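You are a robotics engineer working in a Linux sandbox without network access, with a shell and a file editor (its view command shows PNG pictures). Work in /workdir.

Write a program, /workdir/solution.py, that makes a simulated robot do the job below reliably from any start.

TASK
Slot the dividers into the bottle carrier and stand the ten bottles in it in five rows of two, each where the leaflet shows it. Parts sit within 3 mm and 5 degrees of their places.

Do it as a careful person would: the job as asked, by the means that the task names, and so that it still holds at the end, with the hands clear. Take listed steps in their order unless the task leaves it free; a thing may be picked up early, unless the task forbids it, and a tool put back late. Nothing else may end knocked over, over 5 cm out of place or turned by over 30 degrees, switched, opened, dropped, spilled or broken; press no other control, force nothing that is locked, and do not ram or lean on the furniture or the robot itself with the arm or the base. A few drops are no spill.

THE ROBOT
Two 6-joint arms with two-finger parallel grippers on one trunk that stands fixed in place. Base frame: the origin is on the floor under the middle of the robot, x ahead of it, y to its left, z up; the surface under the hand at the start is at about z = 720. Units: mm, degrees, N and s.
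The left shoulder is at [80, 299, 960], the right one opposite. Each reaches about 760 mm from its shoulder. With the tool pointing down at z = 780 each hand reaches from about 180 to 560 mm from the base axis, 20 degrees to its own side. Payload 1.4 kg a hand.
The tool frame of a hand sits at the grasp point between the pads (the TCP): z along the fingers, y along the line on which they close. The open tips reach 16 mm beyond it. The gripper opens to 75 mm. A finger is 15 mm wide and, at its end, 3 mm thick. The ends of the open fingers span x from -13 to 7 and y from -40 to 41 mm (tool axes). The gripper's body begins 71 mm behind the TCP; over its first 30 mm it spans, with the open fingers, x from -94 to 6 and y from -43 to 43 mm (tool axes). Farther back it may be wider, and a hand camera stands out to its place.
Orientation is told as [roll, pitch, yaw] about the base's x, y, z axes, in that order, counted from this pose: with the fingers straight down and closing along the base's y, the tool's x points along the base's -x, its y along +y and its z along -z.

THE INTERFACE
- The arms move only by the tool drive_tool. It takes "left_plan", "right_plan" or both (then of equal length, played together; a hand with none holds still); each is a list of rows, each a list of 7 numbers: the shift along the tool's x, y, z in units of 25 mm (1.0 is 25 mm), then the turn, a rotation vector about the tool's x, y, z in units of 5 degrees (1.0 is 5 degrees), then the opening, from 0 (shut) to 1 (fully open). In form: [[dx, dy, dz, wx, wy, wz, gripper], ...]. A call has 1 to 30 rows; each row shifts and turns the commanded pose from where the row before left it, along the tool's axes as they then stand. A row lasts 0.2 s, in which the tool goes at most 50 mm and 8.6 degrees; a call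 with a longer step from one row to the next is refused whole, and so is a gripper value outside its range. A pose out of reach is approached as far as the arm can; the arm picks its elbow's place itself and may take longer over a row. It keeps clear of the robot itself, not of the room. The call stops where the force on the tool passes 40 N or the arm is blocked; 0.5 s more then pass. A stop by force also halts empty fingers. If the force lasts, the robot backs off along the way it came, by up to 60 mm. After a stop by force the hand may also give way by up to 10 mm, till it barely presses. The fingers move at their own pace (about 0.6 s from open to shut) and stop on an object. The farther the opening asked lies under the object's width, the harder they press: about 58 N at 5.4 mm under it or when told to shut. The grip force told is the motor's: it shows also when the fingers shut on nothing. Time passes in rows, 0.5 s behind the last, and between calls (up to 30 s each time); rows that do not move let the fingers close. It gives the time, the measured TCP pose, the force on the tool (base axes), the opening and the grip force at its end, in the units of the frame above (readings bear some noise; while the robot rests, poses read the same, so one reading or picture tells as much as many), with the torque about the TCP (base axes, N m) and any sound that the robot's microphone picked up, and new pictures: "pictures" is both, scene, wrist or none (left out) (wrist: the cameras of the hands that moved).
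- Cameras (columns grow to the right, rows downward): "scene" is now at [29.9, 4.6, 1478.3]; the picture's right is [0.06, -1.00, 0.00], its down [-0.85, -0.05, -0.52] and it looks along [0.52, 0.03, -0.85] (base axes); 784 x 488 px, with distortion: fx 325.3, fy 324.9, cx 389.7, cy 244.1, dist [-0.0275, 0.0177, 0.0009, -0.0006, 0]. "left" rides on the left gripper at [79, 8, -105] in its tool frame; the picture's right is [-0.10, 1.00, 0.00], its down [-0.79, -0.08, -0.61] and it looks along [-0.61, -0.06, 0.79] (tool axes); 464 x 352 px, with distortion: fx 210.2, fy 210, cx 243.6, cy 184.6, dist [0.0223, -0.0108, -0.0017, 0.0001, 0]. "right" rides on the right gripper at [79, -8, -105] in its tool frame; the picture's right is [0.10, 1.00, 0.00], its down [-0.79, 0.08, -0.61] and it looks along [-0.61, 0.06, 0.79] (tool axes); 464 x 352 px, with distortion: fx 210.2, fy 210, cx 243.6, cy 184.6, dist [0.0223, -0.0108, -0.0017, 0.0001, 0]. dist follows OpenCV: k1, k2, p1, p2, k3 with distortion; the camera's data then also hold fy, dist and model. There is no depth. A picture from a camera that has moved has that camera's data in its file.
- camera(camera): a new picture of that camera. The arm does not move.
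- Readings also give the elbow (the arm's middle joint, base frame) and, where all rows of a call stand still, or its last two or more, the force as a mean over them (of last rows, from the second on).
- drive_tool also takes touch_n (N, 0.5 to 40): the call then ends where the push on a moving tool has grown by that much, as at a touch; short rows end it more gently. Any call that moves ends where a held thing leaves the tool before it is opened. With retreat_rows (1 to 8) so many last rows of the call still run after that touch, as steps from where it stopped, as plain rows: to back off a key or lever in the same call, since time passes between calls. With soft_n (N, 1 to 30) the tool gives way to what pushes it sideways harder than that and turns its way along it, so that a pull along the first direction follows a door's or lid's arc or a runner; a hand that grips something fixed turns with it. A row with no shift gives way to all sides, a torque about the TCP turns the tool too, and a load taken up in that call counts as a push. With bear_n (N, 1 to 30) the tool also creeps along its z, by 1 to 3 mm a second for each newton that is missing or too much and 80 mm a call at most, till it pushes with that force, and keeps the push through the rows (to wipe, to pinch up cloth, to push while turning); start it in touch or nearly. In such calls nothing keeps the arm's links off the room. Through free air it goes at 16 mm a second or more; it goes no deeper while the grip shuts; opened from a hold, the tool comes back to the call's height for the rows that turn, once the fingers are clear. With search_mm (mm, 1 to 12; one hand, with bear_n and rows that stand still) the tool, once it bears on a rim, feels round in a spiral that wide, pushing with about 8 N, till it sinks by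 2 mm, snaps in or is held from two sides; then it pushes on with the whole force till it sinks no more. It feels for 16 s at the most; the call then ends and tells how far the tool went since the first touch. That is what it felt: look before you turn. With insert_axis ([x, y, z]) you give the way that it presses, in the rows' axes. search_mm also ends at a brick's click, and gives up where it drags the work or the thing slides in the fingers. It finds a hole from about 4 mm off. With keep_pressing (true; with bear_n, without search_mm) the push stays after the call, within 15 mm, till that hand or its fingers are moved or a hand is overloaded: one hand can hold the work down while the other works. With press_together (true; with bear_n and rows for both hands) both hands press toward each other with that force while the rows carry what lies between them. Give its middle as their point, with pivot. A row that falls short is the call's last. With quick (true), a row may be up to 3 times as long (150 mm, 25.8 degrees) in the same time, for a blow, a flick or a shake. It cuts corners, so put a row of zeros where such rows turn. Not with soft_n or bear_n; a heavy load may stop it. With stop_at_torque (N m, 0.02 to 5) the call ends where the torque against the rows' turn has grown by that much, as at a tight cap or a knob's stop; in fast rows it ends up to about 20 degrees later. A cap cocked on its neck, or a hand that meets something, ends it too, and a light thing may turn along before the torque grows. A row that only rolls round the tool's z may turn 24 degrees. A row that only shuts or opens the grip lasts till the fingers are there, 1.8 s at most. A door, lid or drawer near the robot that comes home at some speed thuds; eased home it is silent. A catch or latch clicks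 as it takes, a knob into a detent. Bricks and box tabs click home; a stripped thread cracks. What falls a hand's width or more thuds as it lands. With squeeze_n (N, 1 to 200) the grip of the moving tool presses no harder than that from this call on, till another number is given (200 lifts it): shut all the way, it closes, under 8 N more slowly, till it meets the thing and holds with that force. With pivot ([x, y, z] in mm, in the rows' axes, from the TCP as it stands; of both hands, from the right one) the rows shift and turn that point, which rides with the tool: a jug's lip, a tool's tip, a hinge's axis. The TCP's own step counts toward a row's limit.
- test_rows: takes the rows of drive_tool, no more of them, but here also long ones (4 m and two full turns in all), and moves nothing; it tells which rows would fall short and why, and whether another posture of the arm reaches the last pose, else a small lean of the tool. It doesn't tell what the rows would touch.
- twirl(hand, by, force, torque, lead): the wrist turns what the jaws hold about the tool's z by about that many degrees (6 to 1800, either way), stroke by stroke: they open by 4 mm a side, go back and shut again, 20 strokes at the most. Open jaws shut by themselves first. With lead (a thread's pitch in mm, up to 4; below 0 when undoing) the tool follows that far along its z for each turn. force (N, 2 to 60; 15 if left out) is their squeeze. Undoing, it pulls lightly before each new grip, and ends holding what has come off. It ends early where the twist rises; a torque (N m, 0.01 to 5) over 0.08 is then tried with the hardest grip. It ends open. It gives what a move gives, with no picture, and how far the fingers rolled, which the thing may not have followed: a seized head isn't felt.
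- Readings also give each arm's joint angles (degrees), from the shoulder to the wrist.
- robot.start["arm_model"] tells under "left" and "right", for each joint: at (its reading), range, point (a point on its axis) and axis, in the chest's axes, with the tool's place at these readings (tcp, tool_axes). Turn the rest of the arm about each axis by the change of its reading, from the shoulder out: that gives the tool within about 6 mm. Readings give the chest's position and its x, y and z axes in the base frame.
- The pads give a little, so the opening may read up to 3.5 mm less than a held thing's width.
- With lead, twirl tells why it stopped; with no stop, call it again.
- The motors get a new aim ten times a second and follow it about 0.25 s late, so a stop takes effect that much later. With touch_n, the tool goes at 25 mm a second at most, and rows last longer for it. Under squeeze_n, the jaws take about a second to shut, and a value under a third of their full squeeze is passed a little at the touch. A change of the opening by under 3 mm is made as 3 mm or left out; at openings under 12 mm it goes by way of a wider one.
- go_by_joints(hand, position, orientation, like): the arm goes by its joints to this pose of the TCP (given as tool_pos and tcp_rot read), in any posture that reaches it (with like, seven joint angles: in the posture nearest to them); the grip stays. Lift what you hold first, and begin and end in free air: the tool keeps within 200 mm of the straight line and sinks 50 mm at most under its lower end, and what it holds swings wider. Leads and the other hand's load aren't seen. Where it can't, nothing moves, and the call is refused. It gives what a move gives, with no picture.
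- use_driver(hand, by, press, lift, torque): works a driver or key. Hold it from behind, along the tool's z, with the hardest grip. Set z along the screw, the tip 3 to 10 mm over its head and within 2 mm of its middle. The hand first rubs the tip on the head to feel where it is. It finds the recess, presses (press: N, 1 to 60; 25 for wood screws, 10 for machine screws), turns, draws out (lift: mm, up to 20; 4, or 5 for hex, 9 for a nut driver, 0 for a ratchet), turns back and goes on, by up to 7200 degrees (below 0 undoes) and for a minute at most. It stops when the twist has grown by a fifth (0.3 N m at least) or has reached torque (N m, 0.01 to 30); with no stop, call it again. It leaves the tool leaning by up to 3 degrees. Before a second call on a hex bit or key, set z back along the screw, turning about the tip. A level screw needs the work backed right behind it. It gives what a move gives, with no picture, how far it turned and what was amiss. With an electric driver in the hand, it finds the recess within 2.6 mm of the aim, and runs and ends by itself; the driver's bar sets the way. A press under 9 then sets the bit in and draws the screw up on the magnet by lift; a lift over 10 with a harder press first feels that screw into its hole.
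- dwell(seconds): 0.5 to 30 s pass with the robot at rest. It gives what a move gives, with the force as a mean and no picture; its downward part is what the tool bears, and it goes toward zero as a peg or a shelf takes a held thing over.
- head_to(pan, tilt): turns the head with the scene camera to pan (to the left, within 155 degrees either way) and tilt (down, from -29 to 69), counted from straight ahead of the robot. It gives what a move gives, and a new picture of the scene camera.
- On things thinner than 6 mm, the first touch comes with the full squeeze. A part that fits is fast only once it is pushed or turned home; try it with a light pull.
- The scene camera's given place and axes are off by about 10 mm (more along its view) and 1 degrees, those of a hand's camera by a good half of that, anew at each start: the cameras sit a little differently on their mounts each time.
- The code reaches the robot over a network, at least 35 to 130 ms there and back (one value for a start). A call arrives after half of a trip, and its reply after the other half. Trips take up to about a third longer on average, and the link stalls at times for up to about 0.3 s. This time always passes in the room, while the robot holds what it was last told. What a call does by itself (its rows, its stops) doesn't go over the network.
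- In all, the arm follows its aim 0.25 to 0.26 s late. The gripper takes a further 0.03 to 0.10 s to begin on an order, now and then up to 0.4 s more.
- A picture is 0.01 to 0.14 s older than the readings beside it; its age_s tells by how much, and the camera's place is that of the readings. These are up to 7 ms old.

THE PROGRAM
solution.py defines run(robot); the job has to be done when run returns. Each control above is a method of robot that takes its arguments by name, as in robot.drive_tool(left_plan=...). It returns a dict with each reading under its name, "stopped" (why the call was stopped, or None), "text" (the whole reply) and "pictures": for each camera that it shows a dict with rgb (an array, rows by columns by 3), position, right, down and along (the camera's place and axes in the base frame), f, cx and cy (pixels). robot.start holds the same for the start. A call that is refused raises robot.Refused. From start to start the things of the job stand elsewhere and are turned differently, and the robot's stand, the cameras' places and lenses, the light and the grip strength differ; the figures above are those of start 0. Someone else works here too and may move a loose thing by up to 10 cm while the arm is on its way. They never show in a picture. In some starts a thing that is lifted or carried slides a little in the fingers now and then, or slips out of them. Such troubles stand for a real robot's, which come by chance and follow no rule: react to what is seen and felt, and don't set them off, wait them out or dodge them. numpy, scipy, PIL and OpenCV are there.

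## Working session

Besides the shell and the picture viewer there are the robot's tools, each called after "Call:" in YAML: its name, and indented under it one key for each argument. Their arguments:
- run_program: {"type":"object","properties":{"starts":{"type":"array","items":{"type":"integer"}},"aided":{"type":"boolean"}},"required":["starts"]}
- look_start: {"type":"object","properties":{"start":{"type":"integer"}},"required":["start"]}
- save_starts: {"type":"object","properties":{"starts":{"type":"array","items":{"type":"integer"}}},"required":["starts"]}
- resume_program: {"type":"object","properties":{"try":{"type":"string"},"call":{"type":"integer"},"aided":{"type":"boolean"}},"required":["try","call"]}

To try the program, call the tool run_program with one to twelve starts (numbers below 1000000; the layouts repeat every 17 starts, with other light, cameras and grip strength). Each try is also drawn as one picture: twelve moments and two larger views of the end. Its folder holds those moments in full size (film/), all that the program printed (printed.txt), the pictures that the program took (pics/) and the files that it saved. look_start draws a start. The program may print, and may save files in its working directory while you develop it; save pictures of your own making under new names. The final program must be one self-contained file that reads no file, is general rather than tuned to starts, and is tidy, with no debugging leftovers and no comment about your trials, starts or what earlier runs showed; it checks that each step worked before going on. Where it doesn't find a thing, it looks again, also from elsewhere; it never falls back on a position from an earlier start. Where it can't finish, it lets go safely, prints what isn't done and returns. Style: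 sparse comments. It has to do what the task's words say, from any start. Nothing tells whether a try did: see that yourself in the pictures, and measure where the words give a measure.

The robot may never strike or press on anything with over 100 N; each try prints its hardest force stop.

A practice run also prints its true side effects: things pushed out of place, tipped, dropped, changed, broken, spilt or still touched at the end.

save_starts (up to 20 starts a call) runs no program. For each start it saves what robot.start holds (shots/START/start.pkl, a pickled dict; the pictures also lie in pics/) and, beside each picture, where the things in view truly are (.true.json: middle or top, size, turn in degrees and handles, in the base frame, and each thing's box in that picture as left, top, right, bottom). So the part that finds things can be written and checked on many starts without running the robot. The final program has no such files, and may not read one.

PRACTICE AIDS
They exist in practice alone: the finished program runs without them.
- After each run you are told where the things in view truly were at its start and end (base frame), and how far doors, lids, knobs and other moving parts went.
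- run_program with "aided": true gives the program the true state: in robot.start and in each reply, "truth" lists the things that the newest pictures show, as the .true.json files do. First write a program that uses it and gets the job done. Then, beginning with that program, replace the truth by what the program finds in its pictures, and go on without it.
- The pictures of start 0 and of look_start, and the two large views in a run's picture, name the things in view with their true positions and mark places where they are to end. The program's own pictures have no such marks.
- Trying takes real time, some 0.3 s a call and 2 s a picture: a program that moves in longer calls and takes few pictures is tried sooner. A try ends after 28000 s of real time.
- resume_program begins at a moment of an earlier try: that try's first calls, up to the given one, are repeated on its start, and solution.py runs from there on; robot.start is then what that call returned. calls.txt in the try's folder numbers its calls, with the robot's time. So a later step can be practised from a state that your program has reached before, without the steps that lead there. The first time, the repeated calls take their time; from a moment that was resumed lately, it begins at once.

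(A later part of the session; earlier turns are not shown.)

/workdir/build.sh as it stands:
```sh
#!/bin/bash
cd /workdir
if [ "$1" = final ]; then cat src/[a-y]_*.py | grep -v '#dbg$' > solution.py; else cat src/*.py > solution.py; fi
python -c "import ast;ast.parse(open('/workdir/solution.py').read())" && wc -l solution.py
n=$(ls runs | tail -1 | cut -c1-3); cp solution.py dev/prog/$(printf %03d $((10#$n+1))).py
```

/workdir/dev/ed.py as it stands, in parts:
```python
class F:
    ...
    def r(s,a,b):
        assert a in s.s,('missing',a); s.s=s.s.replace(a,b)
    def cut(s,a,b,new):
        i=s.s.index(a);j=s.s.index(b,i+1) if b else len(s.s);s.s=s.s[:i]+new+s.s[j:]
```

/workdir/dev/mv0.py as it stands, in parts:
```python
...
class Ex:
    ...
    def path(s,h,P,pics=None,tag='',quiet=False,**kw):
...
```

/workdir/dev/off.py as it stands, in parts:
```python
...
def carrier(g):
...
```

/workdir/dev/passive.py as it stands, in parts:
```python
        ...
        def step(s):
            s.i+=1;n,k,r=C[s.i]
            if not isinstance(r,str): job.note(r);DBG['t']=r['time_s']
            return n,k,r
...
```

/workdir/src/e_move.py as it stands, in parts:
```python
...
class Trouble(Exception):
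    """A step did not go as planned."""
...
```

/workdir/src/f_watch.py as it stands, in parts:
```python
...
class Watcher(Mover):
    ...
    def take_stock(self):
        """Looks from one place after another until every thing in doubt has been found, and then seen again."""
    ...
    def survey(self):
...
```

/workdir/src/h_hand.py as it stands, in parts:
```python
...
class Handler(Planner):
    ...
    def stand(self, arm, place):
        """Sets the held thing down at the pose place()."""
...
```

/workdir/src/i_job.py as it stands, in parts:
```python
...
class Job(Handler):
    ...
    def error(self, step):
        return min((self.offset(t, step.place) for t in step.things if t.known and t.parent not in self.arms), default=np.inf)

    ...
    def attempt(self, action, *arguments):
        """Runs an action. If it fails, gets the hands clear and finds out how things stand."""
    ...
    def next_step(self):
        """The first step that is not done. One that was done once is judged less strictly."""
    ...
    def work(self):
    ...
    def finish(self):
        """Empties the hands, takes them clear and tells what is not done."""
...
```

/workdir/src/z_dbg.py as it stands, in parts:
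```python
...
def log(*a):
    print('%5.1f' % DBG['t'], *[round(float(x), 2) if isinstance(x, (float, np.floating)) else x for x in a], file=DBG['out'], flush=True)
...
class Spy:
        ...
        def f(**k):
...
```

```bash
cd /workdir; cat src/f_watch.py; cat src/d_arm.py; cat dev/sm.sh dev/story.sh dev/win.sh dev/ed.py
```

```text
# ---------------------------------------------------------------- keeping track

GROUND = box(np.arange(320, 701, 10), np.arange(-700, 701, 10), (TABLE,))
LOOKOUTS = [(260, 470, 1000, 0, 4), (370, 200, 1000, -20, 6), (455, 330, 980, 0, 10), (390, 500, 980, 15, 8),
            (530, 260, 960, -10, 20), (470, 430, 960, -40, 16), (330, 330, 980, 0, 0)]
EVERYWHERE = (550, 0), (240, 640)


def stances(thing):
    """The ways in which a thing may stand on the table or on a tray, and how far it may be off each."""
    if thing.shape.round:
        return [shift(z=TABLE + 3)], (4, 4, 2, 0.1, 0.1, 0)
    if thing.shape is CARRIER:
        return shift(z=TABLE) @ spin(np.arange(-48, 49, 4)), (5, 5, 0.05, 0.02, 0.02, 3)
    return shift(z=TABLE + 4) @ spin(np.arange(-48, 49, 4)), (5, 3, 1, 1, 0.2, 3)


class Watcher(Mover):
    """Finds the things and keeps their poses up to date."""

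    def __init__(self, robot):
        super().__init__(robot)
        self.scene = Frame(self.belief, camera_pose(robot.start["pictures"]["scene"]))
        self.scene.loosen((8, 9, 14, 0.8, 0.8, 0.6))
        self.carrier = Thing(self.belief, "carrier", CARRIER)
        self.dividers = [Thing(self.belief, "divider", DIVIDER) for _ in SLOTS]
        self.bottles = [Thing(self.belief, name, BOTTLES[name]) for name in CELLS]
        self.things += [self.carrier] + self.bottles + self.dividers
        self.votes, self.room = np.zeros((2, len(GROUND)))
        self.views = []

    def take_pictures(self, arms=None):
        """New views from the given arms' cameras, or from all cameras."""
        cameras = {arm.name: arm.camera for arm in arms or self.arms} | ({} if arms else {"scene": self.scene})
        self.views = [View(self.robot.camera(camera=name)["pictures"][name], camera) for name, camera in cameras.items()]

    def look(self, arms=None):
        """Updates all things from new pictures, and gives how well each one matched."""
        self.take_pictures(arms)
        self.views = [v for v in self.views if v.camera is self.scene or self.belief.locate(v)]
        qualities = {}
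        for thing in sorted((t for t in self.things if t.known), key=lambda t: t.parent in self.arms):
            if thing.parent in self.arms:
                thing.loosen((0.3, 0.05, 0.3, 0.05, 0.2, 0.05), thing.parent.pose)
            elif thing is self.carrier:
                thing.loosen((0.25, 0.25, 0, 0, 0, 0.1))
            elif not upright(thing.pose):
                thing.loosen((2, 2, 1, 1, 1, 1), np.eye(4))
            elif not thing.parent:
                thing.loosen((0.12, 0.12, 0.03, 0.01, 0.01, 0.03))
            elif thing.shape.round:
                thing.loosen((0.08, 0.08, 0, 0, 0, 0))
            qualities[thing] = self.belief.fit(thing, self.views)
            if not arms and not thing.parent and None not in (thing.cap_evidence, qualities[thing]):
                qualities[thing] = self.reconsider(thing, qualities[thing])
        missed = [t for t, quality in qualities.items() if quality is not None and quality < SEEN and not t.parent]
        log('  look', ' '.join('%s:%d' % (t.name[:4], 100 * q) for t, q in qualities.items() if q is not None)) #dbg
        shoot(self) #dbg
        if not arms:
            for thing in missed:
                thing.known = False
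            for thing in missed:
                if upright(thing.pose):
                    qualities[thing] = self.find([thing], thing.at[:2], (120, 120), need=0.6)
            for thing in missed:
                thing.known = True
        return qualities

    def reconsider(self, bottle, quality):
        """A bottle that has toppled looks much the same end for end or shifted along itself, so those are tried too."""
        belief, T, results = self.belief, bottle.pose, []
        saved, shifts = belief.save(), range(-36, 37, 12) if abs(T[2, 2]) < 0.98 else (0,)
        for end, known in ((T, quality), (T @ pose(turn([180, 0, 0]), UP * bottle.shape.height), 0)):
            poses = [end @ shift(z=z) for z in shifts if z or not known]
            known = belief.choose(bottle, self.views, poses, (4, 4, 1.5, 1, 1, 2), max(known + 0.05, SEEN)) or known
            results.append((known, known + belief.seam_share(bottle, self.views) * (known >= SEEN), belief.save()))
            belief.restore(saved)
        evidence = bottle.cap_evidence + results[0][1] - results[1][1]
        log('  reconsider', bottle.name, evidence, np.array([r[:2] for r in results]).ravel()) if evidence < 1 else 0 #dbg
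        quality, _, saved = results[int(evidence < 0)]
        bottle.cap_evidence = min(abs(evidence), 1)
        belief.restore(saved)
        return quality

    def find(self, things, centre, reach, need=0.55):
        """Searches the newest views for things. The best matches are settled first; gives the last one's quality."""
        options, quality = {}, 0
        for thing in things:
            if thing.shape not in options:
                options[thing.shape] = self.belief.scan(thing, self.views, stances(thing)[0], centre, reach)

        def choose(thing):
            return self.belief.choose(thing, self.views, options[thing.shape], stances(thing)[1], need)

        def trial(thing):
            saved, known = self.belief.save(), thing.known
            quality = choose(thing)
            self.belief.restore(saved)
            thing.known = known
            return -quality

        for thing in sorted(things, key=trial):
            quality = choose(thing)
            log('  find', thing.name, quality, thing.at, turn_of(thing.pose[:3, :3])) #dbg
        return quality

    def seek(self, thing, need):
        """Searches for a lost thing: standing free, standing in the carrier, or toppled."""
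        near = thing.at[:2], (200, 200)
        need = self.find([thing], *near, need) or self.find([thing], *EVERYWHERE, need) or need
        if thing is not self.carrier:
            seats = CELLS.values() if thing.shape.round else [shift(z=z) @ slot for slot in SLOTS for z in range(0, 60, 12)]
            spread = (2, 2, 0.2, 0.05, 0.05, 0) if thing.shape.round else (0.6, 0.5, 5, 0.5, 2, 0.3)
            seats = [self.carrier.pose @ seat for seat in seats]
            need = self.belief.choose(thing, self.views, seats, spread, need - 0.05, self.carrier) or need
        if thing.shape.round:
            poses = self.belief.hunt(thing, self.views, *near) + self.belief.hunt(thing, self.views, (560, 80), (260, 660))
            if quality := self.belief.choose(thing, self.views, poses, (4, 4, 4, 3, 3, 3), need + 0.03):
                thing.cap_evidence = 0
                self.reconsider(thing, quality)
            need = quality or need #dbg
        log('  seek', thing.name, thing.known, need, thing.middle, thing.pose[:3, 2], 'true', true(self, thing, None, np.eye(4))) #dbg

    def map_table(self):
        """Votes on where the views show bare table, judged by the colour in front of the carrier."""
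        front = apply(self.carrier.pose, box((-90, -105), np.arange(-100, 101, 20), (0,)))
        for view in self.views:
            screens = self.belief.screens(None, view)
            near, seen = (view.inside(view.project(p)) & ~hidden(screens, view.camera.at, p, 8) for p in (front, GROUND))
            if near.sum() > 4:
                wood = np.median(view.colours[view.pixels(view.project(front[near]))], axis=0)
                likeness = view.likeness(view.project(GROUND), (wood, (0.035, 0.045, 0.22)))
                self.votes += seen * (likeness - 0.5) * unit(view.camera.at - GROUND)[:, 2] ** 4
        for divider in self.dividers:
            self.votes -= divider.known * (abs(apply(inv(divider.pose), GROUND)[:, :2]) < (90, 40)).all(1)
        bare = cv2.medianBlur((self.votes > 0.02).reshape(len(np.unique(GROUND[:, 0])), -1).astype(np.uint8), 3)
        self.room = 10 * cv2.distanceTransform(np.pad(bare, 1), cv2.DIST_L2, 5)[1:-1, 1:-1].ravel()
        if (self.room >= 20).sum() > 200:
            inner = GROUND[self.room >= 20]
            self.brink = ConvexHull((inner[:, None] + box((-15, 150), (-15, 15), (0,))).reshape(-1, 3)[:, :2]).equations

    def lookout(self, arm, index):
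        """Takes a hand to a lookout, if it can go there."""
        x, y, z, yaw, tilt = LOOKOUTS[index]
        goal, other = tool((x, y * arm.side, z), yaw * arm.side, tilt), self.other(arm)
        if gap(arm.balls(arm.solve(goal)[0]), other.balls(other.joints)) > 15:
            with suppress(Trouble):
                self.travel(arm, goal, OPEN)

    def spread_out(self, index):
        for arm in sorted(self.arms, key=lambda arm: arm.side * arm.pose[1, 3]):
            if not arm.held:
                self.lookout(arm, index)

    def take_stock(self):
        """Looks from one place after another until every thing in doubt has been found, and then seen again."""
        confirmed = {t for t in self.things if t.parent in self.arms or t in self.dividers and t.parent and t.sure}
        confirmed |= {t for t in self.things if t.sure and not t.known}
        lost = {}
        for index in (None, 1, 0, 2, 3, 5, 4, 6):
            if index is not None:
                self.spread_out(index)
            qualities, lost = self.look(), {}
            for thing in self.things:
                quality = qualities.get(thing, 0)
                if thing in confirmed or (quality or 0) >= (0.5 if thing.sure else 0.6):
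                    confirmed.add(thing)
                    thing.sure = True
                elif quality is not None and (quality < SEEN or not thing.sure):
                    lost[thing], thing.known, thing.sure = thing.known, False, False
            for thing in lost:
                self.seek(thing, max(qualities.get(thing, 0) + 0.08, 0.58))
            for thing, known in lost.items():
                thing.known |= known
            log('  stock', index, [t.name for t in self.things if not t.sure]) #dbg
            if index is not None and all(t.sure for t in self.things):
                return
        for thing in lost:
            thing.known, thing.sure = (self.belief.fit(thing, self.views) or 0) >= SEEN, True

    def survey(self):
        for arm in self.arms:
            self.belief.match([(arm, View(self.robot.start["pictures"][arm.name], arm.camera))], Arm.trace_fingers)
            self.take_over(arm)
        for index in range(len(LOOKOUTS)):
            self.spread_out(index)
            if not self.carrier.known:
                self.take_pictures()
                self.views = self.views[-1:]
                self.find([self.carrier], EVERYWHERE[0], (200, 200))
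                if not self.carrier.known:
                    continue
                self.find(self.bottles, *EVERYWHERE)
            self.look()
            if index >= 2:
                self.find([t for t in self.things if not t.known], *EVERYWHERE)
            self.map_table()
            if index >= 2 and all(t.known for t in self.things):
                break


# ---------------------------------------------------------------- arms

class Chain:
    """Kinematics of one arm; all methods take batches."""

    def __init__(self, model, chest):
        self.used = np.flatnonzero(norm(model["axis"], axis=1) > 0.5)
        self.zero, self.range = (np.array(model[k], float)[self.used] for k in ("at", "range"))
        self.points = apply(chest, model["point"])[self.used]
        self.axes = unit(np.array(model["axis"])[self.used]) @ chest[:3, :3].T
        self.tool = chest @ pose(turn(turn_of(np.array(model["tool_axes"]).T)), model["tcp"])
        self.cross = np.cross(np.eye(3), self.axes[:, None])

    def forward(self, q):
        """Tool pose, and the axis and a point of each joint."""
        a = ((q - self.zero) * DEG)[..., None, None]
        R = np.eye(3) + np.sin(a) * self.cross + (1 - np.cos(a)) * (self.cross @ self.cross)
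        T = pose(R, self.points - (R @ self.points[..., None])[..., 0])
        for j in range(1, 6):
            T[..., j, :, :] = T[..., j - 1, :, :] @ T[..., j, :, :]
        axes, points = ((T[..., :3, :3] @ v[..., None])[..., 0] for v in (self.axes, self.points))
        return T[..., 5, :, :] @ self.tool, axes, points + T[..., :3, 3]

    def jacobian(self, q, point=None):
        """Tool pose, and the mm and degrees by which a degree of each joint moves a point on the tool."""
        T, axes, points = self.forward(q)
        lever = (T[..., None, :3, 3] if point is None else point) - points
        return T, np.swapaxes(np.concatenate([np.cross(axes, lever) * DEG, axes], -1), -1, -2)

    def inverse(self, goal, q=(0, 20, 80, 40, 90, 0)):
        """Joint angles, and whether they meet the goal."""
        q = np.zeros(goal.shape[:-2] + (6,)) + q
        scale = np.array([1, 1, 1, 4, 4, 4])
        for _ in range(25):
            T, J = self.jacobian(q)
            e = scale * np.concatenate([goal[..., :3, 3] - T[..., :3, 3],
                                        turn_of(goal[..., :3, :3] @ np.swapaxes(T[..., :3, :3], -1, -2))], -1)
            if abs(e).max() < 0.01:
                break
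            Jt = np.swapaxes(J, -1, -2) * scale
            step = np.linalg.solve(Jt @ np.swapaxes(Jt, -1, -2) + 0.02 * np.eye(6), Jt @ e[..., None])[..., 0]
            step /= np.maximum(1, abs(step).max(-1, keepdims=True) / 20)
            q = np.clip(q + step, np.maximum(self.range[:, 0], (-999, -999, 15, -999, 0, -999)), self.range[:, 1])
        return q, norm(e, axis=-1) < 0.5


OPEN, HAND_WEIGHT = 75.0, 10.0
STIFFNESS = np.array([14, 13.2, 13.2, 1.72, 1.72, 1.72])
FRICTION = np.array([0.53, 0.37, 0.73, 0.93, 0.88, 0.96])
DRAG = np.array([0, 0.31, 0.12, 0.4, 0.5, 0])
DROOP = np.array([0, 0.06, 0.03, 0.2, 0.3, 0])
PLAY = np.array([0.25, 0.1, 0.12, 0.15, 0.2, 0.2])
COARSENESS = np.array([0.15, 0.3, 0.4, 0.15, 0.12, 0.12])
MOST_BIAS = np.array([0.6, 0.6, 1.0, 0.6, 0.6, 0.6])


class Arm:
    """An arm as a frame. Its true joint angles are the readings plus an offset, a sag and some play."""

    def __init__(self, belief, name, start):
        self.belief, self.name, self.side = belief, name, 1 if name == "left" else -1
        self.chain = Chain(start["arm_model"][name], shift(*start["chest position"]))
        self.slot, self.local = belief.add(self, 18), np.zeros((3, 6))
        self.local[1, 3] = 0.6
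        belief.loosen(self.slot, np.diag(np.r_[1.2, 1.8, 1.8, 1.8, 1.5, 1.5, 0, 0.1, 0.1, 0.3, 0.3, 0.3, PLAY]))
        self.q, self.held = self.chain.zero, None
        self.read(start)
        self.camera = Frame(belief, inv(self.chain.forward(self.q)[0]) @ camera_pose(start["pictures"][name]), self)
        self.camera.loosen((6, 6, 7, 0.55, 0.55, 0.55))
        self.command, self.command_known, self.opening = self.q, False, OPEN
        self.friction, self.bias, self.calibrated = FRICTION.copy(), np.zeros(6), False

    def read(self, reply):
        R = Rotation.from_euler("xyz", reply[self.name + "_tcp_rot"], degrees=True).as_matrix() @ np.diag([-1, 1, -1])
        joints = np.array(reply[self.name + "_joint angles"])[self.chain.used]
        before, self.q = self.q, self.chain.inverse(pose(R, reply[self.name + "_tool_pos"]), joints)[0]
        self.width = reply[self.name + "_gripper_width"]
        self.cache = None
        moved = abs(self.q - before).max()
        if moved > 0.05:
            self.local = self.local * [[1], [1], [0]]
            self.belief.loosen(slice(self.slot.stop - 6, self.slot.stop), np.diag(PLAY), anew=True)
            self.doubt(0.012 * np.sqrt(moved))

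    def doubt(self, degrees):
        self.belief.loosen(slice(self.slot.start, self.slot.start + 6), degrees * np.eye(6))

    def load(self):
        return apply(self.held.local, self.held.shape.middle) if self.held else np.zeros(3)

    def moments(self, q):
        """About each joint: the lever of the hand's weight, and the moment of the load. Lengths in 100 mm."""
        T, axes, points = self.chain.forward(q)
        hand, load = (-np.cross(axes, apply(T, [p]) - points)[..., 2] / 100 for p in ((-35, 0, -100), self.load()))
        return hand, load * (self.held.shape.weight if self.held else 0)

    def levers(self, q):
        hand, load = self.moments(q)
        return hand + load / HAND_WEIGHT

    def slack(self, q):
        """True joint angles less the readings."""
        return self.local[0] + self.local[1] * self.levers(q) + self.local[2]

    def lead(self, way, q=None):
        """How far the command has to run ahead of each joint to move it that way, or to keep it still."""
        hand, load = self.moments(self.q if q is None else q)
        load = load / STIFFNESS
        return way * (self.friction + DRAG * abs(hand) + 0.08 * abs(load)) + self.bias - DROOP * hand - load

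    def solve(self, goal):
        """True joint angles for tool poses, and by how many degrees they keep within reach."""
        q, met = self.chain.inverse(goal)
        read = q - self.slack(q)
        low, high = (self.chain.range + (5, -5)).T
        low[2] = 32
        x, _, z = np.moveaxis(apply(self.chain.forward(read)[0], HAND_BALLS), -1, 0)
        off_trunk = x - BALL_RADII[:len(HAND_BALLS)] - np.interp(z, (950, 1070), (150, 110))
        return q, np.where(met, np.concatenate([read - low, high - read, off_trunk / 2], -1).min(-1), -99)

    def state(self):
        if self.cache is None or self.cache[0] is not self.local:
            q = self.q + self.slack(self.q)
            self.cache = self.local, (q, *self.chain.forward(q), self.levers(self.q))
        return self.cache[1]

    @property
    def joints(self):
        return self.state()[0]

    @property
    def pose(self):
        return self.state()[1]

    def correct(self, error):
        self.local = self.local + error.reshape(3, 6)

    def motion(self):
        _, _, axes, points, levers = self.state()
        M, J = np.zeros((6, len(self.belief.cov))), twists(axes, points)
        M[:, self.slot] = np.hstack([J, J * levers, J])
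        return M

    def solids(self, q=None):
        T, axes, points = self.state()[1:4] if q is None else self.chain.forward(q)
        parts = [hand_solids(round(self.width)) @ inv(T)]
        for j in (1, 2):
            z = unit(points[j + 1] - points[j])
            parts.append(LINK @ inv(pose(np.array([axes[j], np.cross(z, axes[j]), z]).T, points[j])))
        return np.vstack(parts)

    def balls(self, q):
        """Centres of balls that cover hand and arm, where the robot itself takes them to be."""
        T, _, points = self.chain.forward(q - self.slack(q))
        forearm = np.linspace(points[..., 2, :], points[..., 3, :], 5, axis=-2)
        return np.concatenate([apply(T, HAND_BALLS), points[..., None, 1:3, :].mean(-2), forearm, points[..., 4:5, :]], -2)

    def trace_fingers(self, view):
        lines = (FINGER_EDGES[:, 1:].reshape(-1, 2, 3) + FINGER_EDGES[:, :1, None] * (0, self.width / 2, 0)) * (1, self.side, 1)
        lines = np.array([[0.9, 0.1], [0.1, 0.9], [0, 0]]) @ lines
        points, tangents, bright = view.spread(lines, self.camera.local[:3, 3], 3)
        uv, normals, _, motion = view.trace(apply(self.pose, points), tangents @ self.pose[:3, :3].T, bright)
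        return uv, normals, np.full(len(uv), -self.side), motion


def gap(a, b):
    """The room between two arms' balls; the robot refuses to bring it under about 10 mm."""
    return (norm(a[..., None, :] - b[..., None, :, :], axis=-1) - BALL_RADII[:, None] - BALL_RADII).min((-1, -2))


@cache
def hand_solids(width):
    return solids_of(hand_hulls(width))


@cache
def hand_skin(width):
    hulls = hand_hulls(width)
    return np.vstack([skin_of(hulls[:4], 11), skin_of(hulls[4:6], 35), skin_of(hulls[6:], 18)])


def camera_pose(picture):
    return pose(turn(turn_of(np.array([picture[k] for k in ("right", "down", "along")]).T)), picture["position"])
for d in /workdir/runs/$1*; do echo "== $(basename $d) picks $(grep -c PICK $d/out.txt) sunkfail $(grep -c 'sunk False' $d/out.txt)/$(grep -c sunk $d/out.txt)"; grep -E "TROUBLE|REFUS|STEP .* [2-9] [0-9inf.]+$" $d/out.txt | sed -E 's/; the commanded.*//; s/ bottle//; s/TROUBLE/!/; s/STEP //; s/the //g; s/^ *([0-9]+)\.[0-9]/\1/' | cut -c1-60 | head -${2:-16} | tr '\n' '|'; echo; done
# story.sh RUN n : troubles, seeks and rescues
grep -E "TROUBLE|REFUS|STEP rescue|seek|PICK" /workdir/runs/$1/out.txt | awk -v a=${3:-0} '$1>=a' | sed -E 's/; the commanded.*//; s/ bottle//; s/TROUBLE/!/; s/the //g; s/true \[[^]]*\]//; s/([0-9][0-9])\.[0-9]*/\1/g; s/ +/ /g; s/ at \[[^]]*\]//' | cut -c1-125 | head -${2:-20}
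# win.sh RUN t0 t1 [width] [exclude]
awk -v a=$2 -v b=$3 '$1>=a && $1<=b' /workdir/runs/$1/out.txt | grep -v -E "${5:-follow|nudge| look }" | sed -E 's/([0-9][0-9][0-9])\.[0-9]*/\1/g; s/ +/ /g' | cut -c1-${4:-150}
class F:
    def __init__(s,n):
        import glob; s.f=glob.glob(f'/workdir/src/{n}_*.py')[0]; s.s=open(s.f).read()
    def __enter__(s): return s
    def __exit__(s,e,*a):
        if e is None: open(s.f,'w').write(s.s)
    def r(s,a,b):
        assert a in s.s,('missing',a); s.s=s.s.replace(a,b)
    def cut(s,a,b,new):
        i=s.s.index(a);j=s.s.index(b,i+1) if b else len(s.s);s.s=s.s[:i]+new+s.s[j:]
```

```bash
cd /workdir/dev; cat > /tmp/e6.py <<'E'
import sys; sys.path.insert(0,'/workdir/dev')
from ed import F
with F('i') as f:
    f.r('''    job.survey()
    if job.carrier.known:
        job.work()
    job.finish()''','''    try:
        job.survey()
        if job.carrier.known:
            job.work()
    except Exception as error:
        import traceback; log('CRASH', traceback.format_exc()) #dbg
        print("The work broke off: %r" % error)
    job.finish()''')
E
python /tmp/e6.py; cd ..; ./build.sh; ls runs | tail -3
```

```text
1951 solution.py
013_start24
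013_start25
013_start27
```

Call:
run_program:
  starts: [19,21,24,25,28,30]
  aided: true

```text
start 19: the program ran to its end; ended at 4916 s after 2173 calls; force stops 0; side effects: carrier lilac on the floor; picture: runs/014_start19/film.png
truly, at the start (base frame, mm): bottle carrier middle [549.0, -10.0, 771.0], turned -99.0 degrees; divider middle [547.0, 412.0, 760.0], turned -86.0 degrees; divider middle [551.0, 362.0, 760.0], turned -86.0 degrees; divider middle [555.0, 312.0, 760.0], turned -86.0 degrees; divider middle [559.0, 262.0, 760.0], turned -86.0 degrees; small black sports bottle middle [398.0, -381.0, 801.0], turned 0.0 degrees; small pink bottle middle [430.0, 328.0, 792.0], turned 41.0 degrees; small green bottle middle [571.0, -251.0, 798.0], turned 74.0 degrees; small blue bottle middle [399.0, -291.0, 793.0], turned 111.0 degrees; coral pocket flask middle [437.0, 242.0, 800.0], turned 152.0 degrees; small lilac bottle middle [570.0, -423.0, 798.0], turned -175.0 degrees; purple pocket flask middle [485.0, -251.0, 800.0], turned -138.0 degrees; small white bottle middle [424.0, 414.0, 799.0], turned -97.0 degrees; small yellow bottle middle [484.0, -423.0, 785.0], turned -64.0 degrees; small grey bottle middle [540.0, -337.0, 787.0], turned -27.0 degrees; small bottle tray middle [485.0, -337.0, 726.0], turned -90.0 degrees
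truly, at the end (base frame, mm): bottle carrier middle [549.0, -9.0, 771.0], turned -99.0 degrees; divider middle [549.0, 401.0, 760.0], turned -85.0 degrees; divider middle [517.0, -39.0, 848.0], turned -129.0 degrees; divider middle [554.0, 21.0, 766.0], turned -99.0 degrees; divider middle [563.0, 81.0, 766.0], turned -99.0 degrees; small black sports bottle middle [600.0, 105.0, 808.0], turned 41.0 degrees; small pink bottle middle [535.0, 115.0, 798.0], turned -29.0 degrees; small green bottle middle [589.0, 45.0, 804.0], turned 144.0 degrees; small blue bottle middle [526.0, 55.0, 799.0], turned 150.0 degrees; coral pocket flask middle [581.0, -15.0, 806.0], turned 133.0 degrees; small lilac bottle middle [580.0, -709.0, 25.0], turned 155.0 degrees; purple pocket flask middle [571.0, -75.0, 806.0], turned -86.0 degrees; small white bottle middle [508.0, -66.0, 805.0], turned -75.0 degrees; small yellow bottle middle [484.0, -310.0, 749.0], turned -11.0 degrees; small grey bottle middle [499.0, -127.0, 793.0], turned 65.0 degrees; small bottle tray middle [485.0, -337.0, 726.0], turned -90.0 degrees
Not done: the third divider is not in its place.
Not done: the fourth divider is not in its place.
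Not done: the lilac bottle is not in its place.
Not done: the yellow bottle is not in its place.

start 21: the program ran to its end; ended at 1946 s after 1419 calls; force stops 0; side effects: carrier lilac on the floor; carrier tea on the floor; picture: runs/014_start21/film.png
truly, at the start (base frame, mm): bottle carrier middle [530.0, 9.0, 771.0], turned -97.0 degrees; divider middle [542.0, 402.0, 760.0], turned -92.0 degrees; divider middle [541.0, 352.0, 760.0], turned -92.0 degrees; divider middle [539.0, 302.0, 760.0], turned -92.0 degrees; divider middle [538.0, 252.0, 760.0], turned -92.0 degrees; small black sports bottle middle [396.0, -347.0, 801.0], turned 1.0 degrees; small pink bottle middle [417.0, 330.0, 792.0], turned 35.0 degrees; small green bottle middle [567.0, -215.0, 798.0], turned 75.0 degrees; small blue bottle middle [395.0, -257.0, 793.0], turned 112.0 degrees; coral pocket flask middle [415.0, 244.0, 800.0], turned 146.0 degrees; small lilac bottle middle [569.0, -387.0, 798.0], turned -174.0 degrees; purple pocket flask middle [481.0, -216.0, 800.0], turned -137.0 degrees; small white bottle middle [419.0, 416.0, 799.0], turned -103.0 degrees; small yellow bottle middle [483.0, -388.0, 785.0], turned -63.0 degrees; small grey bottle middle [537.0, -301.0, 787.0], turned -26.0 degrees; divider tray middle [505.0, 328.0, 732.0], turned -92.0 degrees
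truly, at the end (base frame, mm): bottle carrier middle [530.0, 9.0, 771.0], turned -97.0 degrees; divider middle [520.0, -82.0, 766.0], turned -97.0 degrees; divider middle [527.0, -22.0, 766.0], turned -97.0 degrees; divider middle [534.0, 39.0, 766.0], turned -97.0 degrees; divider middle [541.0, 100.0, 766.0], turned -97.0 degrees; small black sports bottle middle [578.0, 126.0, 808.0], turned -35.0 degrees; small pink bottle middle [512.0, 133.0, 798.0], turned -11.0 degrees; small green bottle middle [569.0, 64.0, 804.0], turned 142.0 degrees; small blue bottle middle [506.0, 73.0, 799.0], turned 145.0 degrees; coral pocket flask middle [562.0, 5.0, 806.0], turned 160.0 degrees; small lilac bottle middle [819.0, -1001.0, 25.0], turned 135.0 degrees; purple pocket flask middle [554.0, -55.0, 806.0], turned -82.0 degrees; small white bottle middle [491.0, -47.0, 805.0], turned -132.0 degrees; small yellow bottle middle [333.0, -925.0, 25.0], turned 102.0 degrees; small grey bottle middle [484.0, -109.0, 793.0], turned 43.0 degrees; divider tray middle [505.0, 328.0, 732.0], turned -92.0 degrees
Not done: the lilac bottle is not in its place.
Not done: the yellow bottle is not in its place.

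start 24: the program ran to its end; ended at 2114 s after 1519 calls; force stops 0; side effects: carrier green was dropped, not set down; carrier purple was dropped, not set down; carrier coral was dropped, not set down; carrier black was dropped, not set down; picture: runs/014_start24/film.png
truly, at the start (base frame, mm): bottle carrier middle [562.0, 6.0, 771.0], turned -90.0 degrees; divider middle [552.0, 391.0, 760.0], turned -87.0 degrees; divider middle [554.0, 341.0, 760.0], turned -87.0 degrees; divider middle [557.0, 291.0, 760.0], turned -87.0 degrees; divider middle [559.0, 241.0, 760.0], turned -87.0 degrees; small black sports bottle middle [398.0, -346.0, 801.0], turned -1.0 degrees; small pink bottle middle [433.0, 310.0, 792.0], turned 40.0 degrees; small green bottle middle [572.0, -217.0, 798.0], turned 73.0 degrees; small blue bottle middle [399.0, -256.0, 793.0], turned 110.0 degrees; coral pocket flask middle [437.0, 224.0, 800.0], turned 151.0 degrees; small lilac bottle middle [569.0, -389.0, 798.0], turned -176.0 degrees; purple pocket flask middle [486.0, -216.0, 800.0], turned -139.0 degrees; small white bottle middle [429.0, 396.0, 799.0], turned -98.0 degrees; small yellow bottle middle [483.0, -388.0, 785.0], turned -65.0 degrees; small grey bottle middle [540.0, -303.0, 787.0], turned -28.0 degrees; divider tray middle [521.0, 314.0, 732.0], turned -87.0 degrees
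truly, at the end (base frame, mm): bottle carrier middle [563.0, 6.0, 771.0], turned -90.0 degrees; divider middle [563.0, -86.0, 766.0], turned -90.0 degrees; divider middle [563.0, -25.0, 766.0], turned -90.0 degrees; divider middle [562.0, 36.0, 766.0], turned -90.0 degrees; divider middle [563.0, 97.0, 766.0], turned -90.0 degrees; small black sports bottle middle [596.0, 128.0, 808.0], turned -31.0 degrees; small pink bottle middle [530.0, 128.0, 798.0], turned -110.0 degrees; small green bottle middle [593.0, 67.0, 804.0], turned -158.0 degrees; small blue bottle middle [530.0, 65.0, 799.0], turned 149.0 degrees; coral pocket flask middle [186.0, -45.0, 69.0], turned -36.0 degrees; small lilac bottle middle [531.0, 6.0, 804.0], turned 143.0 degrees; purple pocket flask middle [594.0, -56.0, 806.0], turned -14.0 degrees; small white bottle middle [531.0, -56.0, 805.0], turned -99.0 degrees; small yellow bottle middle [596.0, -116.0, 791.0], turned 4.0 degrees; small grey bottle middle [530.0, -117.0, 793.0], turned 33.0 degrees; small bottle tray middle [485.0, -299.0, 726.0], turned -91.0 degrees
Not done: the coral bottle is not in its place.

start 25: the program ran to its end; ended at 1649 s after 1299 calls; force stops 0; side effects: carrier lilac on the floor; picture: runs/014_start25/film.png
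truly, at the start (base frame, mm): bottle carrier middle [569.0, 17.0, 771.0], turned -80.0 degrees; divider middle [538.0, 443.0, 760.0], turned -79.0 degrees; divider middle [548.0, 394.0, 760.0], turned -79.0 degrees; divider middle [558.0, 345.0, 760.0], turned -79.0 degrees; divider middle [568.0, 296.0, 760.0], turned -79.0 degrees; small black sports bottle middle [395.0, -400.0, 801.0], turned 3.0 degrees; small pink bottle middle [433.0, 345.0, 792.0], turned 48.0 degrees; small green bottle middle [560.0, -260.0, 798.0], turned 77.0 degrees; small blue bottle middle [390.0, -310.0, 793.0], turned 114.0 degrees; coral pocket flask middle [450.0, 261.0, 800.0], turned 159.0 degrees; small lilac bottle middle [569.0, -432.0, 798.0], turned -172.0 degrees; purple pocket flask middle [474.0, -265.0, 800.0], turned -135.0 degrees; small white bottle middle [416.0, 429.0, 799.0], turned -90.0 degrees; small yellow bottle middle [483.0, -437.0, 785.0], turned -61.0 degrees; small grey bottle middle [534.0, -348.0, 787.0], turned -24.0 degrees; small bottle tray middle [479.0, -351.0, 726.0], turned -87.0 degrees
truly, at the end (base frame, mm): bottle carrier middle [569.0, 17.0, 771.0], turned -80.0 degrees; divider middle [585.0, -73.0, 766.0], turned -80.0 degrees; divider middle [575.0, -13.0, 766.0], turned -80.0 degrees; divider middle [564.0, 47.0, 766.0], turned -80.0 degrees; divider middle [553.0, 107.0, 766.0], turned -80.0 degrees; small black sports bottle middle [578.0, 143.0, 808.0], turned -6.0 degrees; small pink bottle middle [516.0, 133.0, 798.0], turned 29.0 degrees; small green bottle middle [591.0, 83.0, 804.0], turned 75.0 degrees; small blue bottle middle [527.0, 71.0, 799.0], turned 164.0 degrees; coral pocket flask middle [601.0, 23.0, 806.0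], turned 147.0 degrees; small lilac bottle middle [573.0, -721.0, 25.0], turned 164.0 degrees; purple pocket flask middle [612.0, -37.0, 806.0], turned -53.0 degrees; small white bottle middle [547.0, -49.0, 805.0], turned -123.0 degrees; small yellow bottle middle [621.0, -98.0, 791.0], turned 35.0 degrees; small grey bottle middle [559.0, -109.0, 793.0], turned 40.0 degrees; small bottle tray middle [479.0, -351.0, 726.0], turned -87.0 degrees
Not done: the lilac bottle is not in its place.

start 28: the program ran to its end; ended at 1776 s after 1271 calls; force stops 0; side effects: none; picture: runs/014_start28/film.png
truly, at the start (base frame, mm): bottle carrier middle [562.0, -18.0, 771.0], turned -111.0 degrees; divider middle [521.0, 438.0, 760.0], turned -80.0 degrees; divider middle [530.0, 388.0, 760.0], turned -80.0 degrees; divider middle [539.0, 339.0, 760.0], turned -80.0 degrees; divider middle [547.0, 290.0, 760.0], turned -80.0 degrees; small black sports bottle middle [392.0, -395.0, 801.0], turned 1.0 degrees; small pink bottle middle [413.0, 342.0, 792.0], turned 47.0 degrees; small green bottle middle [562.0, -262.0, 798.0], turned 75.0 degrees; small blue bottle middle [390.0, -305.0, 793.0], turned 112.0 degrees; coral pocket flask middle [428.0, 258.0, 800.0], turned 158.0 degrees; small lilac bottle middle [564.0, -434.0, 798.0], turned -174.0 degrees; purple pocket flask middle [476.0, -263.0, 800.0], turned -137.0 degrees; small white bottle middle [398.0, 427.0, 799.0], turned -91.0 degrees; small yellow bottle middle [478.0, -435.0, 785.0], turned -63.0 degrees; small grey bottle middle [532.0, -348.0, 787.0], turned -26.0 degrees; small bottle tray middle [477.0, -349.0, 726.0], turned -89.0 degrees
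truly, at the end (base frame, mm): bottle carrier middle [562.0, -18.0, 771.0], turned -111.0 degrees; divider middle [530.0, -103.0, 766.0], turned -111.0 degrees; divider middle [552.0, -47.0, 766.0], turned -111.0 degrees; divider middle [573.0, 10.0, 766.0], turned -111.0 degrees; divider middle [595.0, 68.0, 766.0], turned -111.0 degrees; small black sports bottle middle [633.0, 86.0, 808.0], turned 144.0 degrees; small pink bottle middle [574.0, 108.0, 798.0], turned -5.0 degrees; small green bottle middle [481.0, -186.0, 747.0], turned -88.0 degrees; small blue bottle middle [553.0, 49.0, 799.0], turned 170.0 degrees; coral pocket flask middle [592.0, -30.0, 806.0], turned 108.0 degrees; small lilac bottle middle [532.0, -7.0, 804.0], turned -39.0 degrees; purple pocket flask middle [570.0, -85.0, 806.0], turned 175.0 degrees; small white bottle middle [512.0, -64.0, 805.0], turned -117.0 degrees; small yellow bottle middle [549.0, -142.0, 791.0], turned 28.0 degrees; small grey bottle middle [489.0, -121.0, 793.0], turned 25.0 degrees; small bottle tray middle [477.0, -349.0, 726.0], turned -89.0 degrees
Not done: the green bottle is not in its place.

start 30: the program ran to its end; ended at 1766 s after 1285 calls; force stops 0; side effects: none; picture: runs/014_start30/film.png
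truly, at the start (base frame, mm): bottle carrier middle [528.0, 3.0, 771.0], turned -99.0 degrees; divider middle [571.0, 417.0, 760.0], turned -91.0 degrees; divider middle [570.0, 367.0, 760.0], turned -91.0 degrees; divider middle [569.0, 318.0, 760.0], turned -91.0 degrees; divider middle [568.0, 268.0, 760.0], turned -91.0 degrees; small black sports bottle middle [392.0, -358.0, 801.0], turned -1.0 degrees; small pink bottle middle [447.0, 345.0, 792.0], turned 36.0 degrees; small green bottle middle [566.0, -230.0, 798.0], turned 73.0 degrees; small blue bottle middle [393.0, -268.0, 793.0], turned 110.0 degrees; coral pocket flask middle [445.0, 259.0, 800.0], turned 147.0 degrees; small lilac bottle middle [563.0, -402.0, 798.0], turned -176.0 degrees; purple pocket flask middle [480.0, -228.0, 800.0], turned -139.0 degrees; small white bottle middle [449.0, 431.0, 799.0], turned -102.0 degrees; small yellow bottle middle [477.0, -400.0, 785.0], turned -65.0 degrees; small grey bottle middle [533.0, -315.0, 787.0], turned -28.0 degrees; small bottle tray middle [478.0, -314.0, 726.0], turned -91.0 degrees
truly, at the end (base frame, mm): bottle carrier middle [528.0, 4.0, 771.0], turned -99.0 degrees; divider middle [514.0, -87.0, 766.0], turned -99.0 degrees; divider middle [524.0, -26.0, 766.0], turned -99.0 degrees; divider middle [533.0, 34.0, 766.0], turned -99.0 degrees; divider middle [543.0, 94.0, 766.0], turned -99.0 degrees; small black sports bottle middle [578.0, 119.0, 808.0], turned 127.0 degrees; small pink bottle middle [514.0, 129.0, 798.0], turned 12.0 degrees; small green bottle middle [490.0, -177.0, 752.0], turned 79.0 degrees; small blue bottle middle [506.0, 68.0, 799.0], turned 165.0 degrees; coral pocket flask middle [559.0, -1.0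, 806.0], turned 129.0 degrees; small lilac bottle middle [496.0, 8.0, 804.0], turned -137.0 degrees; purple pocket flask middle [550.0, -61.0, 806.0], turned 44.0 degrees; small white bottle middle [487.0, -52.0, 805.0], turned -111.0 degrees; small yellow bottle middle [540.0, -121.0, 791.0], turned 48.0 degrees; small grey bottle middle [477.0, -112.0, 793.0], turned 25.0 degrees; small bottle tray middle [478.0, -315.0, 726.0], turned -91.0 degrees
Not done: the green bottle is not in its place.
```

```bash
cd /workdir/dev; bash sm.sh 014 22; grep -c CRASH ../runs/014*/out.txt
```

```text
== 014_start19 picks 29 sunkfail 0/2
207 ! EMULATED drop in row 7|303 ! grip missed white|315 rescue white 2 61.69|354 ! grip missed white|365 rescue white 3 61.7|365 ! there is no grip for white|402 rescue white 4 61.71|402 ! there is no grip for white|439 rescue white 5 61.72|439 ! there is no grip for white|476 rescue white 6 61.73|476 ! there is no grip for white|513 rescue white 7 61.74|513 ! there is no grip for white|550 rescue white 8 61.75|550 ! there is no grip for white|586 third divider 2 61.76|586 ! there is no grip for divider|623 third divider 3 61.76|623 ! there is no grip for divider|660 third divider 4 61.77|660 ! there is no grip for divider|
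== 014_start21 picks 19 sunkfail 0/4
115 ! EMULATED drop in row 8|128 second divider 2 60.9|472 green 2 3.53|640 ! EMULATED drop in row 7|710 lilac 2 inf|710 ! lilac is missing|781 lilac 3 inf|781 ! lilac is missing|853 lilac 4 inf|853 ! lilac is missing|926 lilac 5 inf|926 ! lilac is missing|1002 lilac 6 inf|1002 ! lilac is missing|1074 lilac 7 inf|1074 ! lilac is missing|1146 lilac 8 inf|1146 ! lilac is missing|1340 ! EMULATED drop in row 6|1411 yellow 2 inf|1411 ! yellow is missing|1481 yellow 3 inf|
== 014_start24 picks 29 sunkfail 0/4
49 ! EMULATED drop in row 8|118 first divider 2 144.54|372 ! EMULATED drop in row 7|384 black 2 512.78|516 ! EMULATED drop in row 8|648 ! EMULATED drop in row 6|729 rescue blue 2 221.64|752 ! EMULATED drop in row 6|770 rescue blue 3 221.74|806 rescue purple 2 221.66|848 green 2 221.77|959 blue 2 4.54|998 ! coral is missing|1130 rescue coral 2 172.64|1130 ! there is no grip for coral|1232 green 3 173.15|1274 coral 2 inf|1274 ! coral is missing|1347 coral 3 inf|1347 ! coral is missing|1419 coral 4 inf|1419 ! coral is missing|
== 014_start25 picks 24 sunkfail 0/4
132 ! EMULATED drop in row 6|143 second divider 2 61.02|469 ! EMULATED drop in row 6|540 green 2 176.1|636 blue 2 2.71|673 blue 3 2.52|782 ! EMULATED drop in row 8|854 lilac 2 inf|854 ! lilac is missing|927 blue 4 2.61|966 lilac 3 inf|966 ! lilac is missing|1040 lilac 4 inf|1040 ! lilac is missing|1113 lilac 5 inf|1113 ! lilac is missing|1186 lilac 6 inf|1186 ! lilac is missing|1258 lilac 7 inf|1258 ! lilac is missing|1330 lilac 8 inf|1330 ! lilac is missing|
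== 014_start28 picks 28 sunkfail 0/4
138 ! EMULATED drop in row 5|149 second divider 2 60.88|240 ! EMULATED drop in row 8|252 third divider 2 60.89|422 ! EMULATED drop in row 8|495 rescue black 2 248.29|537 black 2 195.49|662 ! EMULATED drop in row 6|767 rescue green 2 251.11|767 ! there is no grip for green|810 rescue green 3 251.12|862 ! hand does not get to green|875 rescue green 4 251.22|875 ! there is no grip for green|913 rescue green 5 251.29|913 ! there is no grip for green|950 rescue green 6 251.13|950 ! there is no grip for green|988 rescue green 7 251.07|988 ! there is no grip for green|1025 rescue green 8 251.27|1025 ! there is no grip for green|
== 014_start30 picks 30 sunkfail 1/5
49 ! EMULATED drop in row 5|58 first divider 2 176.12|145 ! EMULATED drop in row 6|231 rescue pink 2 60.88|282 second divider 2 60.9|494 ! EMULATED drop in row 7|565 rescue black 2 617.22|624 rescue black 3 243.54|668 black 2 189.9|799 ! EMULATED drop in row 7|857 ! EMULATED drop in row 6|868 rescue green 2 249.15|936 rescue green 3 249.37|995 rescue green 4 248.34|995 ! there is no grip for green|1033 rescue green 5 249.23|1033 ! there is no grip for green|1070 rescue green 6 249.34|1070 ! there is no grip for green|1106 rescue green 7 249.29|1106 ! there is no grip for green|1143 rescue green 8 249.32|
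../runs/014_start19/out.txt:0
../runs/014_start21/out.txt:0
../runs/014_start24/out.txt:0
../runs/014_start25/out.txt:0
../runs/014_start28/out.txt:0
../runs/014_start30/out.txt:0
```

View /workdir/runs/014_start28/film.png

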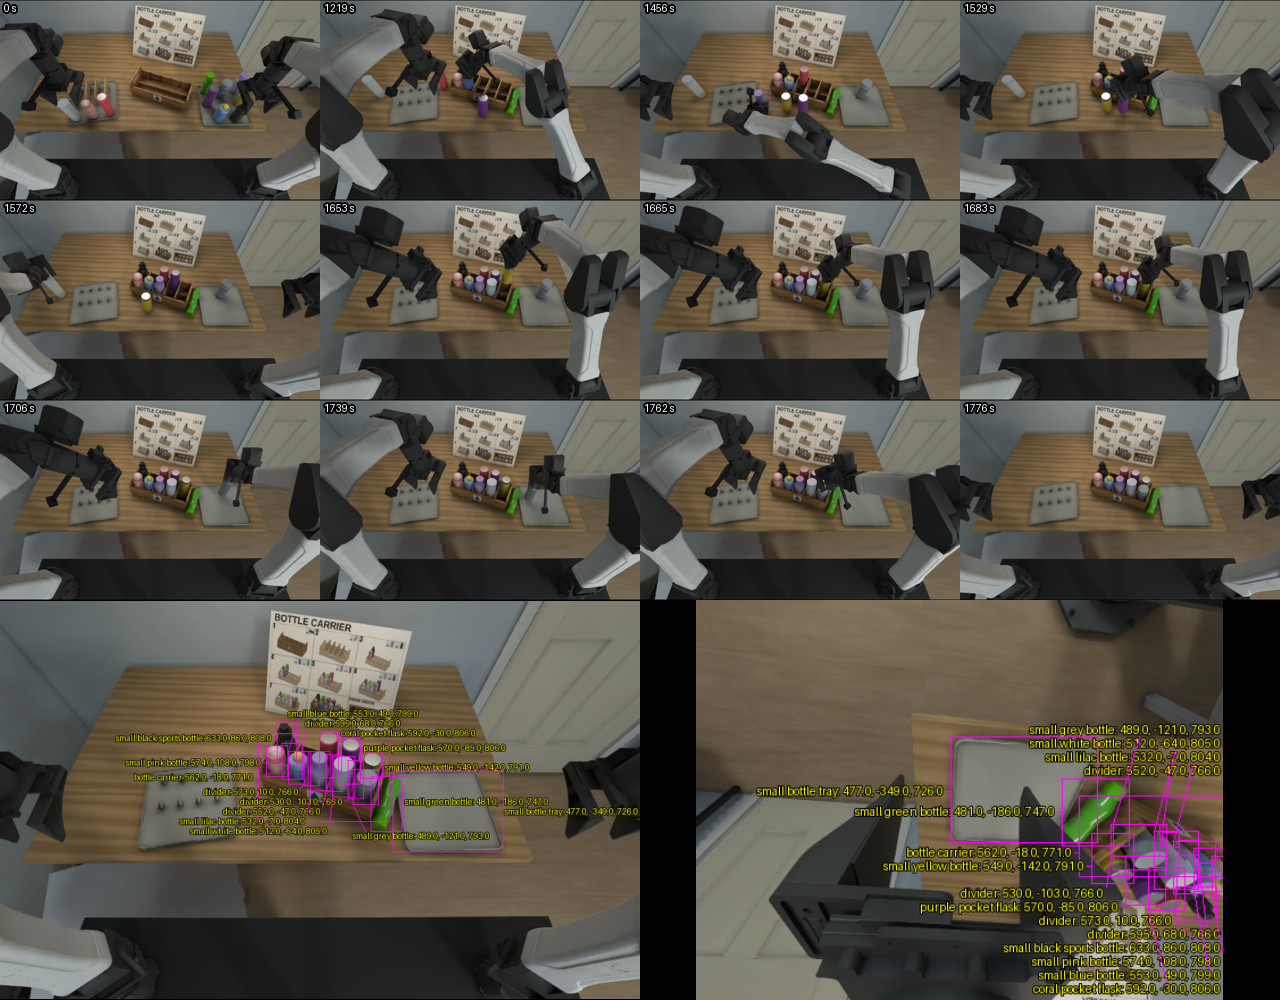

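```bash
cd /workdir/dev; bash story.sh 014_start28 16 640; echo; bash story.sh 014_start30 16 780; echo; bash story.sh 014_start19 12 190; grep END ../runs/014*/out.txt; cat q.py
```

```text
640 PICK green [ 551 -264 724] right merit 25 tilt 49
662 ! EMULATED drop in row 6
666 seek green True 0.69 [ 471 -186 748 ] [-0.93 0.36 -0.11] tilt 96 abs [-9.45 -0.96 1. ]
666 seek purple True 0.74 [ 371 -241 750] [-0.99 0.13 0.07] tilt 85 abs [-9.83 -2.5 -2.13]
678 seek green False 0.65 [ 471 -187 747] [-0.93 0.36 -0.11] tilt 96 abs [-9.51 -1.53 0.24]
689 seek green False 0.66 [ 471 -187 746] [-0.93 0.36 -0.11] tilt 96 abs [-9.07 -1.07 -0.02]
699 STEP rescue green 1 251
699 PICK purple [ 445 -250 747] right merit 8.58 tilt 77
767 STEP rescue green 2 251
767 ! there is no grip for green
810 STEP rescue green 3 251
844 PICK green [ 540 -214 753] right merit -19 tilt 60
862 ! hand does not get to green
875 STEP rescue green 4 251
875 ! there is no grip for green
913 STEP rescue green 5 251

799 ! EMULATED drop in row 7
802 seek green True 0.73 [ 486 -174 754] [-0.98 0.16 -0.08] tilt 94 abs [-4.32 3.72 1.68]
812 STEP rescue green 1 249
812 PICK purple [ 475 -226 723] right merit 29 tilt 28
857 ! EMULATED drop in row 6
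861 seek purple True 0.67 [ 465 -290 757 ] [-0.01 -0.99 -0.11] tilt 90 abs [-8.59 5.58 9. ]
868 STEP rescue green 2 249
868 PICK purple [ 472 -216 755] right merit 16 tilt 77
936 STEP rescue green 3 249
936 PICK blue [ 390 -266 723] right merit 30 tilt 21
995 STEP rescue green 4 248
995 ! there is no grip for green
1033 STEP rescue green 5 249
1033 ! there is no grip for green
1070 STEP rescue green 6 249
1070 ! there is no grip for green

207 ! EMULATED drop in row 7
210 seek white True 0.72 [525 328 759] [ 1. 0.05 -0. ] tilt 90 abs [13 -5.68 -1.14]
210 seek divider True 0.61 [561 11 800] [-0.01 -0.03 1. ] true None
226 seek divider False 0.58 [561 11 800] [-0.01 -0.03 1. ] true None
245 seek divider True 0.67 [574 360 759] [-0. -0.01 1. ] tilt 4 abs [-0.11 -5.67 -0.21]
265 STEP rescue white 1 61
265 PICK white [451 324 760] left merit -7.23 tilt 90
303 ! grip missed white
315 STEP rescue white 2 61
315 PICK white [450 323 759] left merit -17 tilt 90
354 ! grip missed white
365 STEP rescue white 3 61
../runs/014_start19/out.txt:4916.2 END real 10043.58 cpu 5689.41
../runs/014_start21/out.txt:1946.4 END real 2755.98 cpu 527.57
../runs/014_start24/out.txt:2114.2 END real 3433.3 cpu 651.97
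../runs/014_start25/out.txt:1648.5 END real 2330.07 cpu 368.1
../runs/014_start28/out.txt:1775.5 END real 3308.96 cpu 870.65
../runs/014_start30/out.txt:1765.6 END real 3104.66 cpu 708.2
import sys
code__=sys.argv[3];sys.argv=sys.argv[:3]
exec(open('replay.py').read());DBG['out']=None;B=job.belief;L,R=job.arms
exec(code__)
```

```bash
cd /workdir/dev; cat > /tmp/e7.py <<'E'
import sys; sys.path.insert(0,'/workdir/dev')
from ed import F
with F('e') as f:
    f.r('''    """A step did not go as planned."""
''','''    """A step did not go as planned."""
    tries = 1


class Impasse(Trouble):
    """A step cannot be begun as things stand, so it is worth fewer repeats."""
    tries = 3
''')
with F('i') as f:
    f.r('return Trouble("the %s is missing"','return Impasse("the %s is missing"')
    f.r('raise Trouble("there is no grip','raise Impasse("there is no grip')
    f.r('raise Trouble("there is no place','raise Impasse("there is no place')
    f.r('''finds out how things stand."""
        try:
            action(*arguments)
''','''finds out how things stand. Gives the tries used up."""
        try:
            action(*arguments)
            return 1
''')
    f.r('''            self.take_stock()

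    def stray''','''            self.take_stock()
            return getattr(trouble, "tries", 1)

    def stray''')
    f.cut('''            self.tries[bottle or step.name] += 1''','''            if not self.next_step():''','''            log('STEP', 'rescue ' + bottle.name if bottle else step.name, self.tries[bottle or step.name] + 1, self.error(step)) #dbg
            self.tries[bottle or step.name] += self.attempt(self.rescue, bottle) if bottle else self.attempt(self.do, step)
''')
with F('z') as f:
    f.r('DROPS = 0.5','DROPS = 0')
E
python /tmp/e7.py; cd ..; ./build.sh
```

```text
1955 solution.py
```

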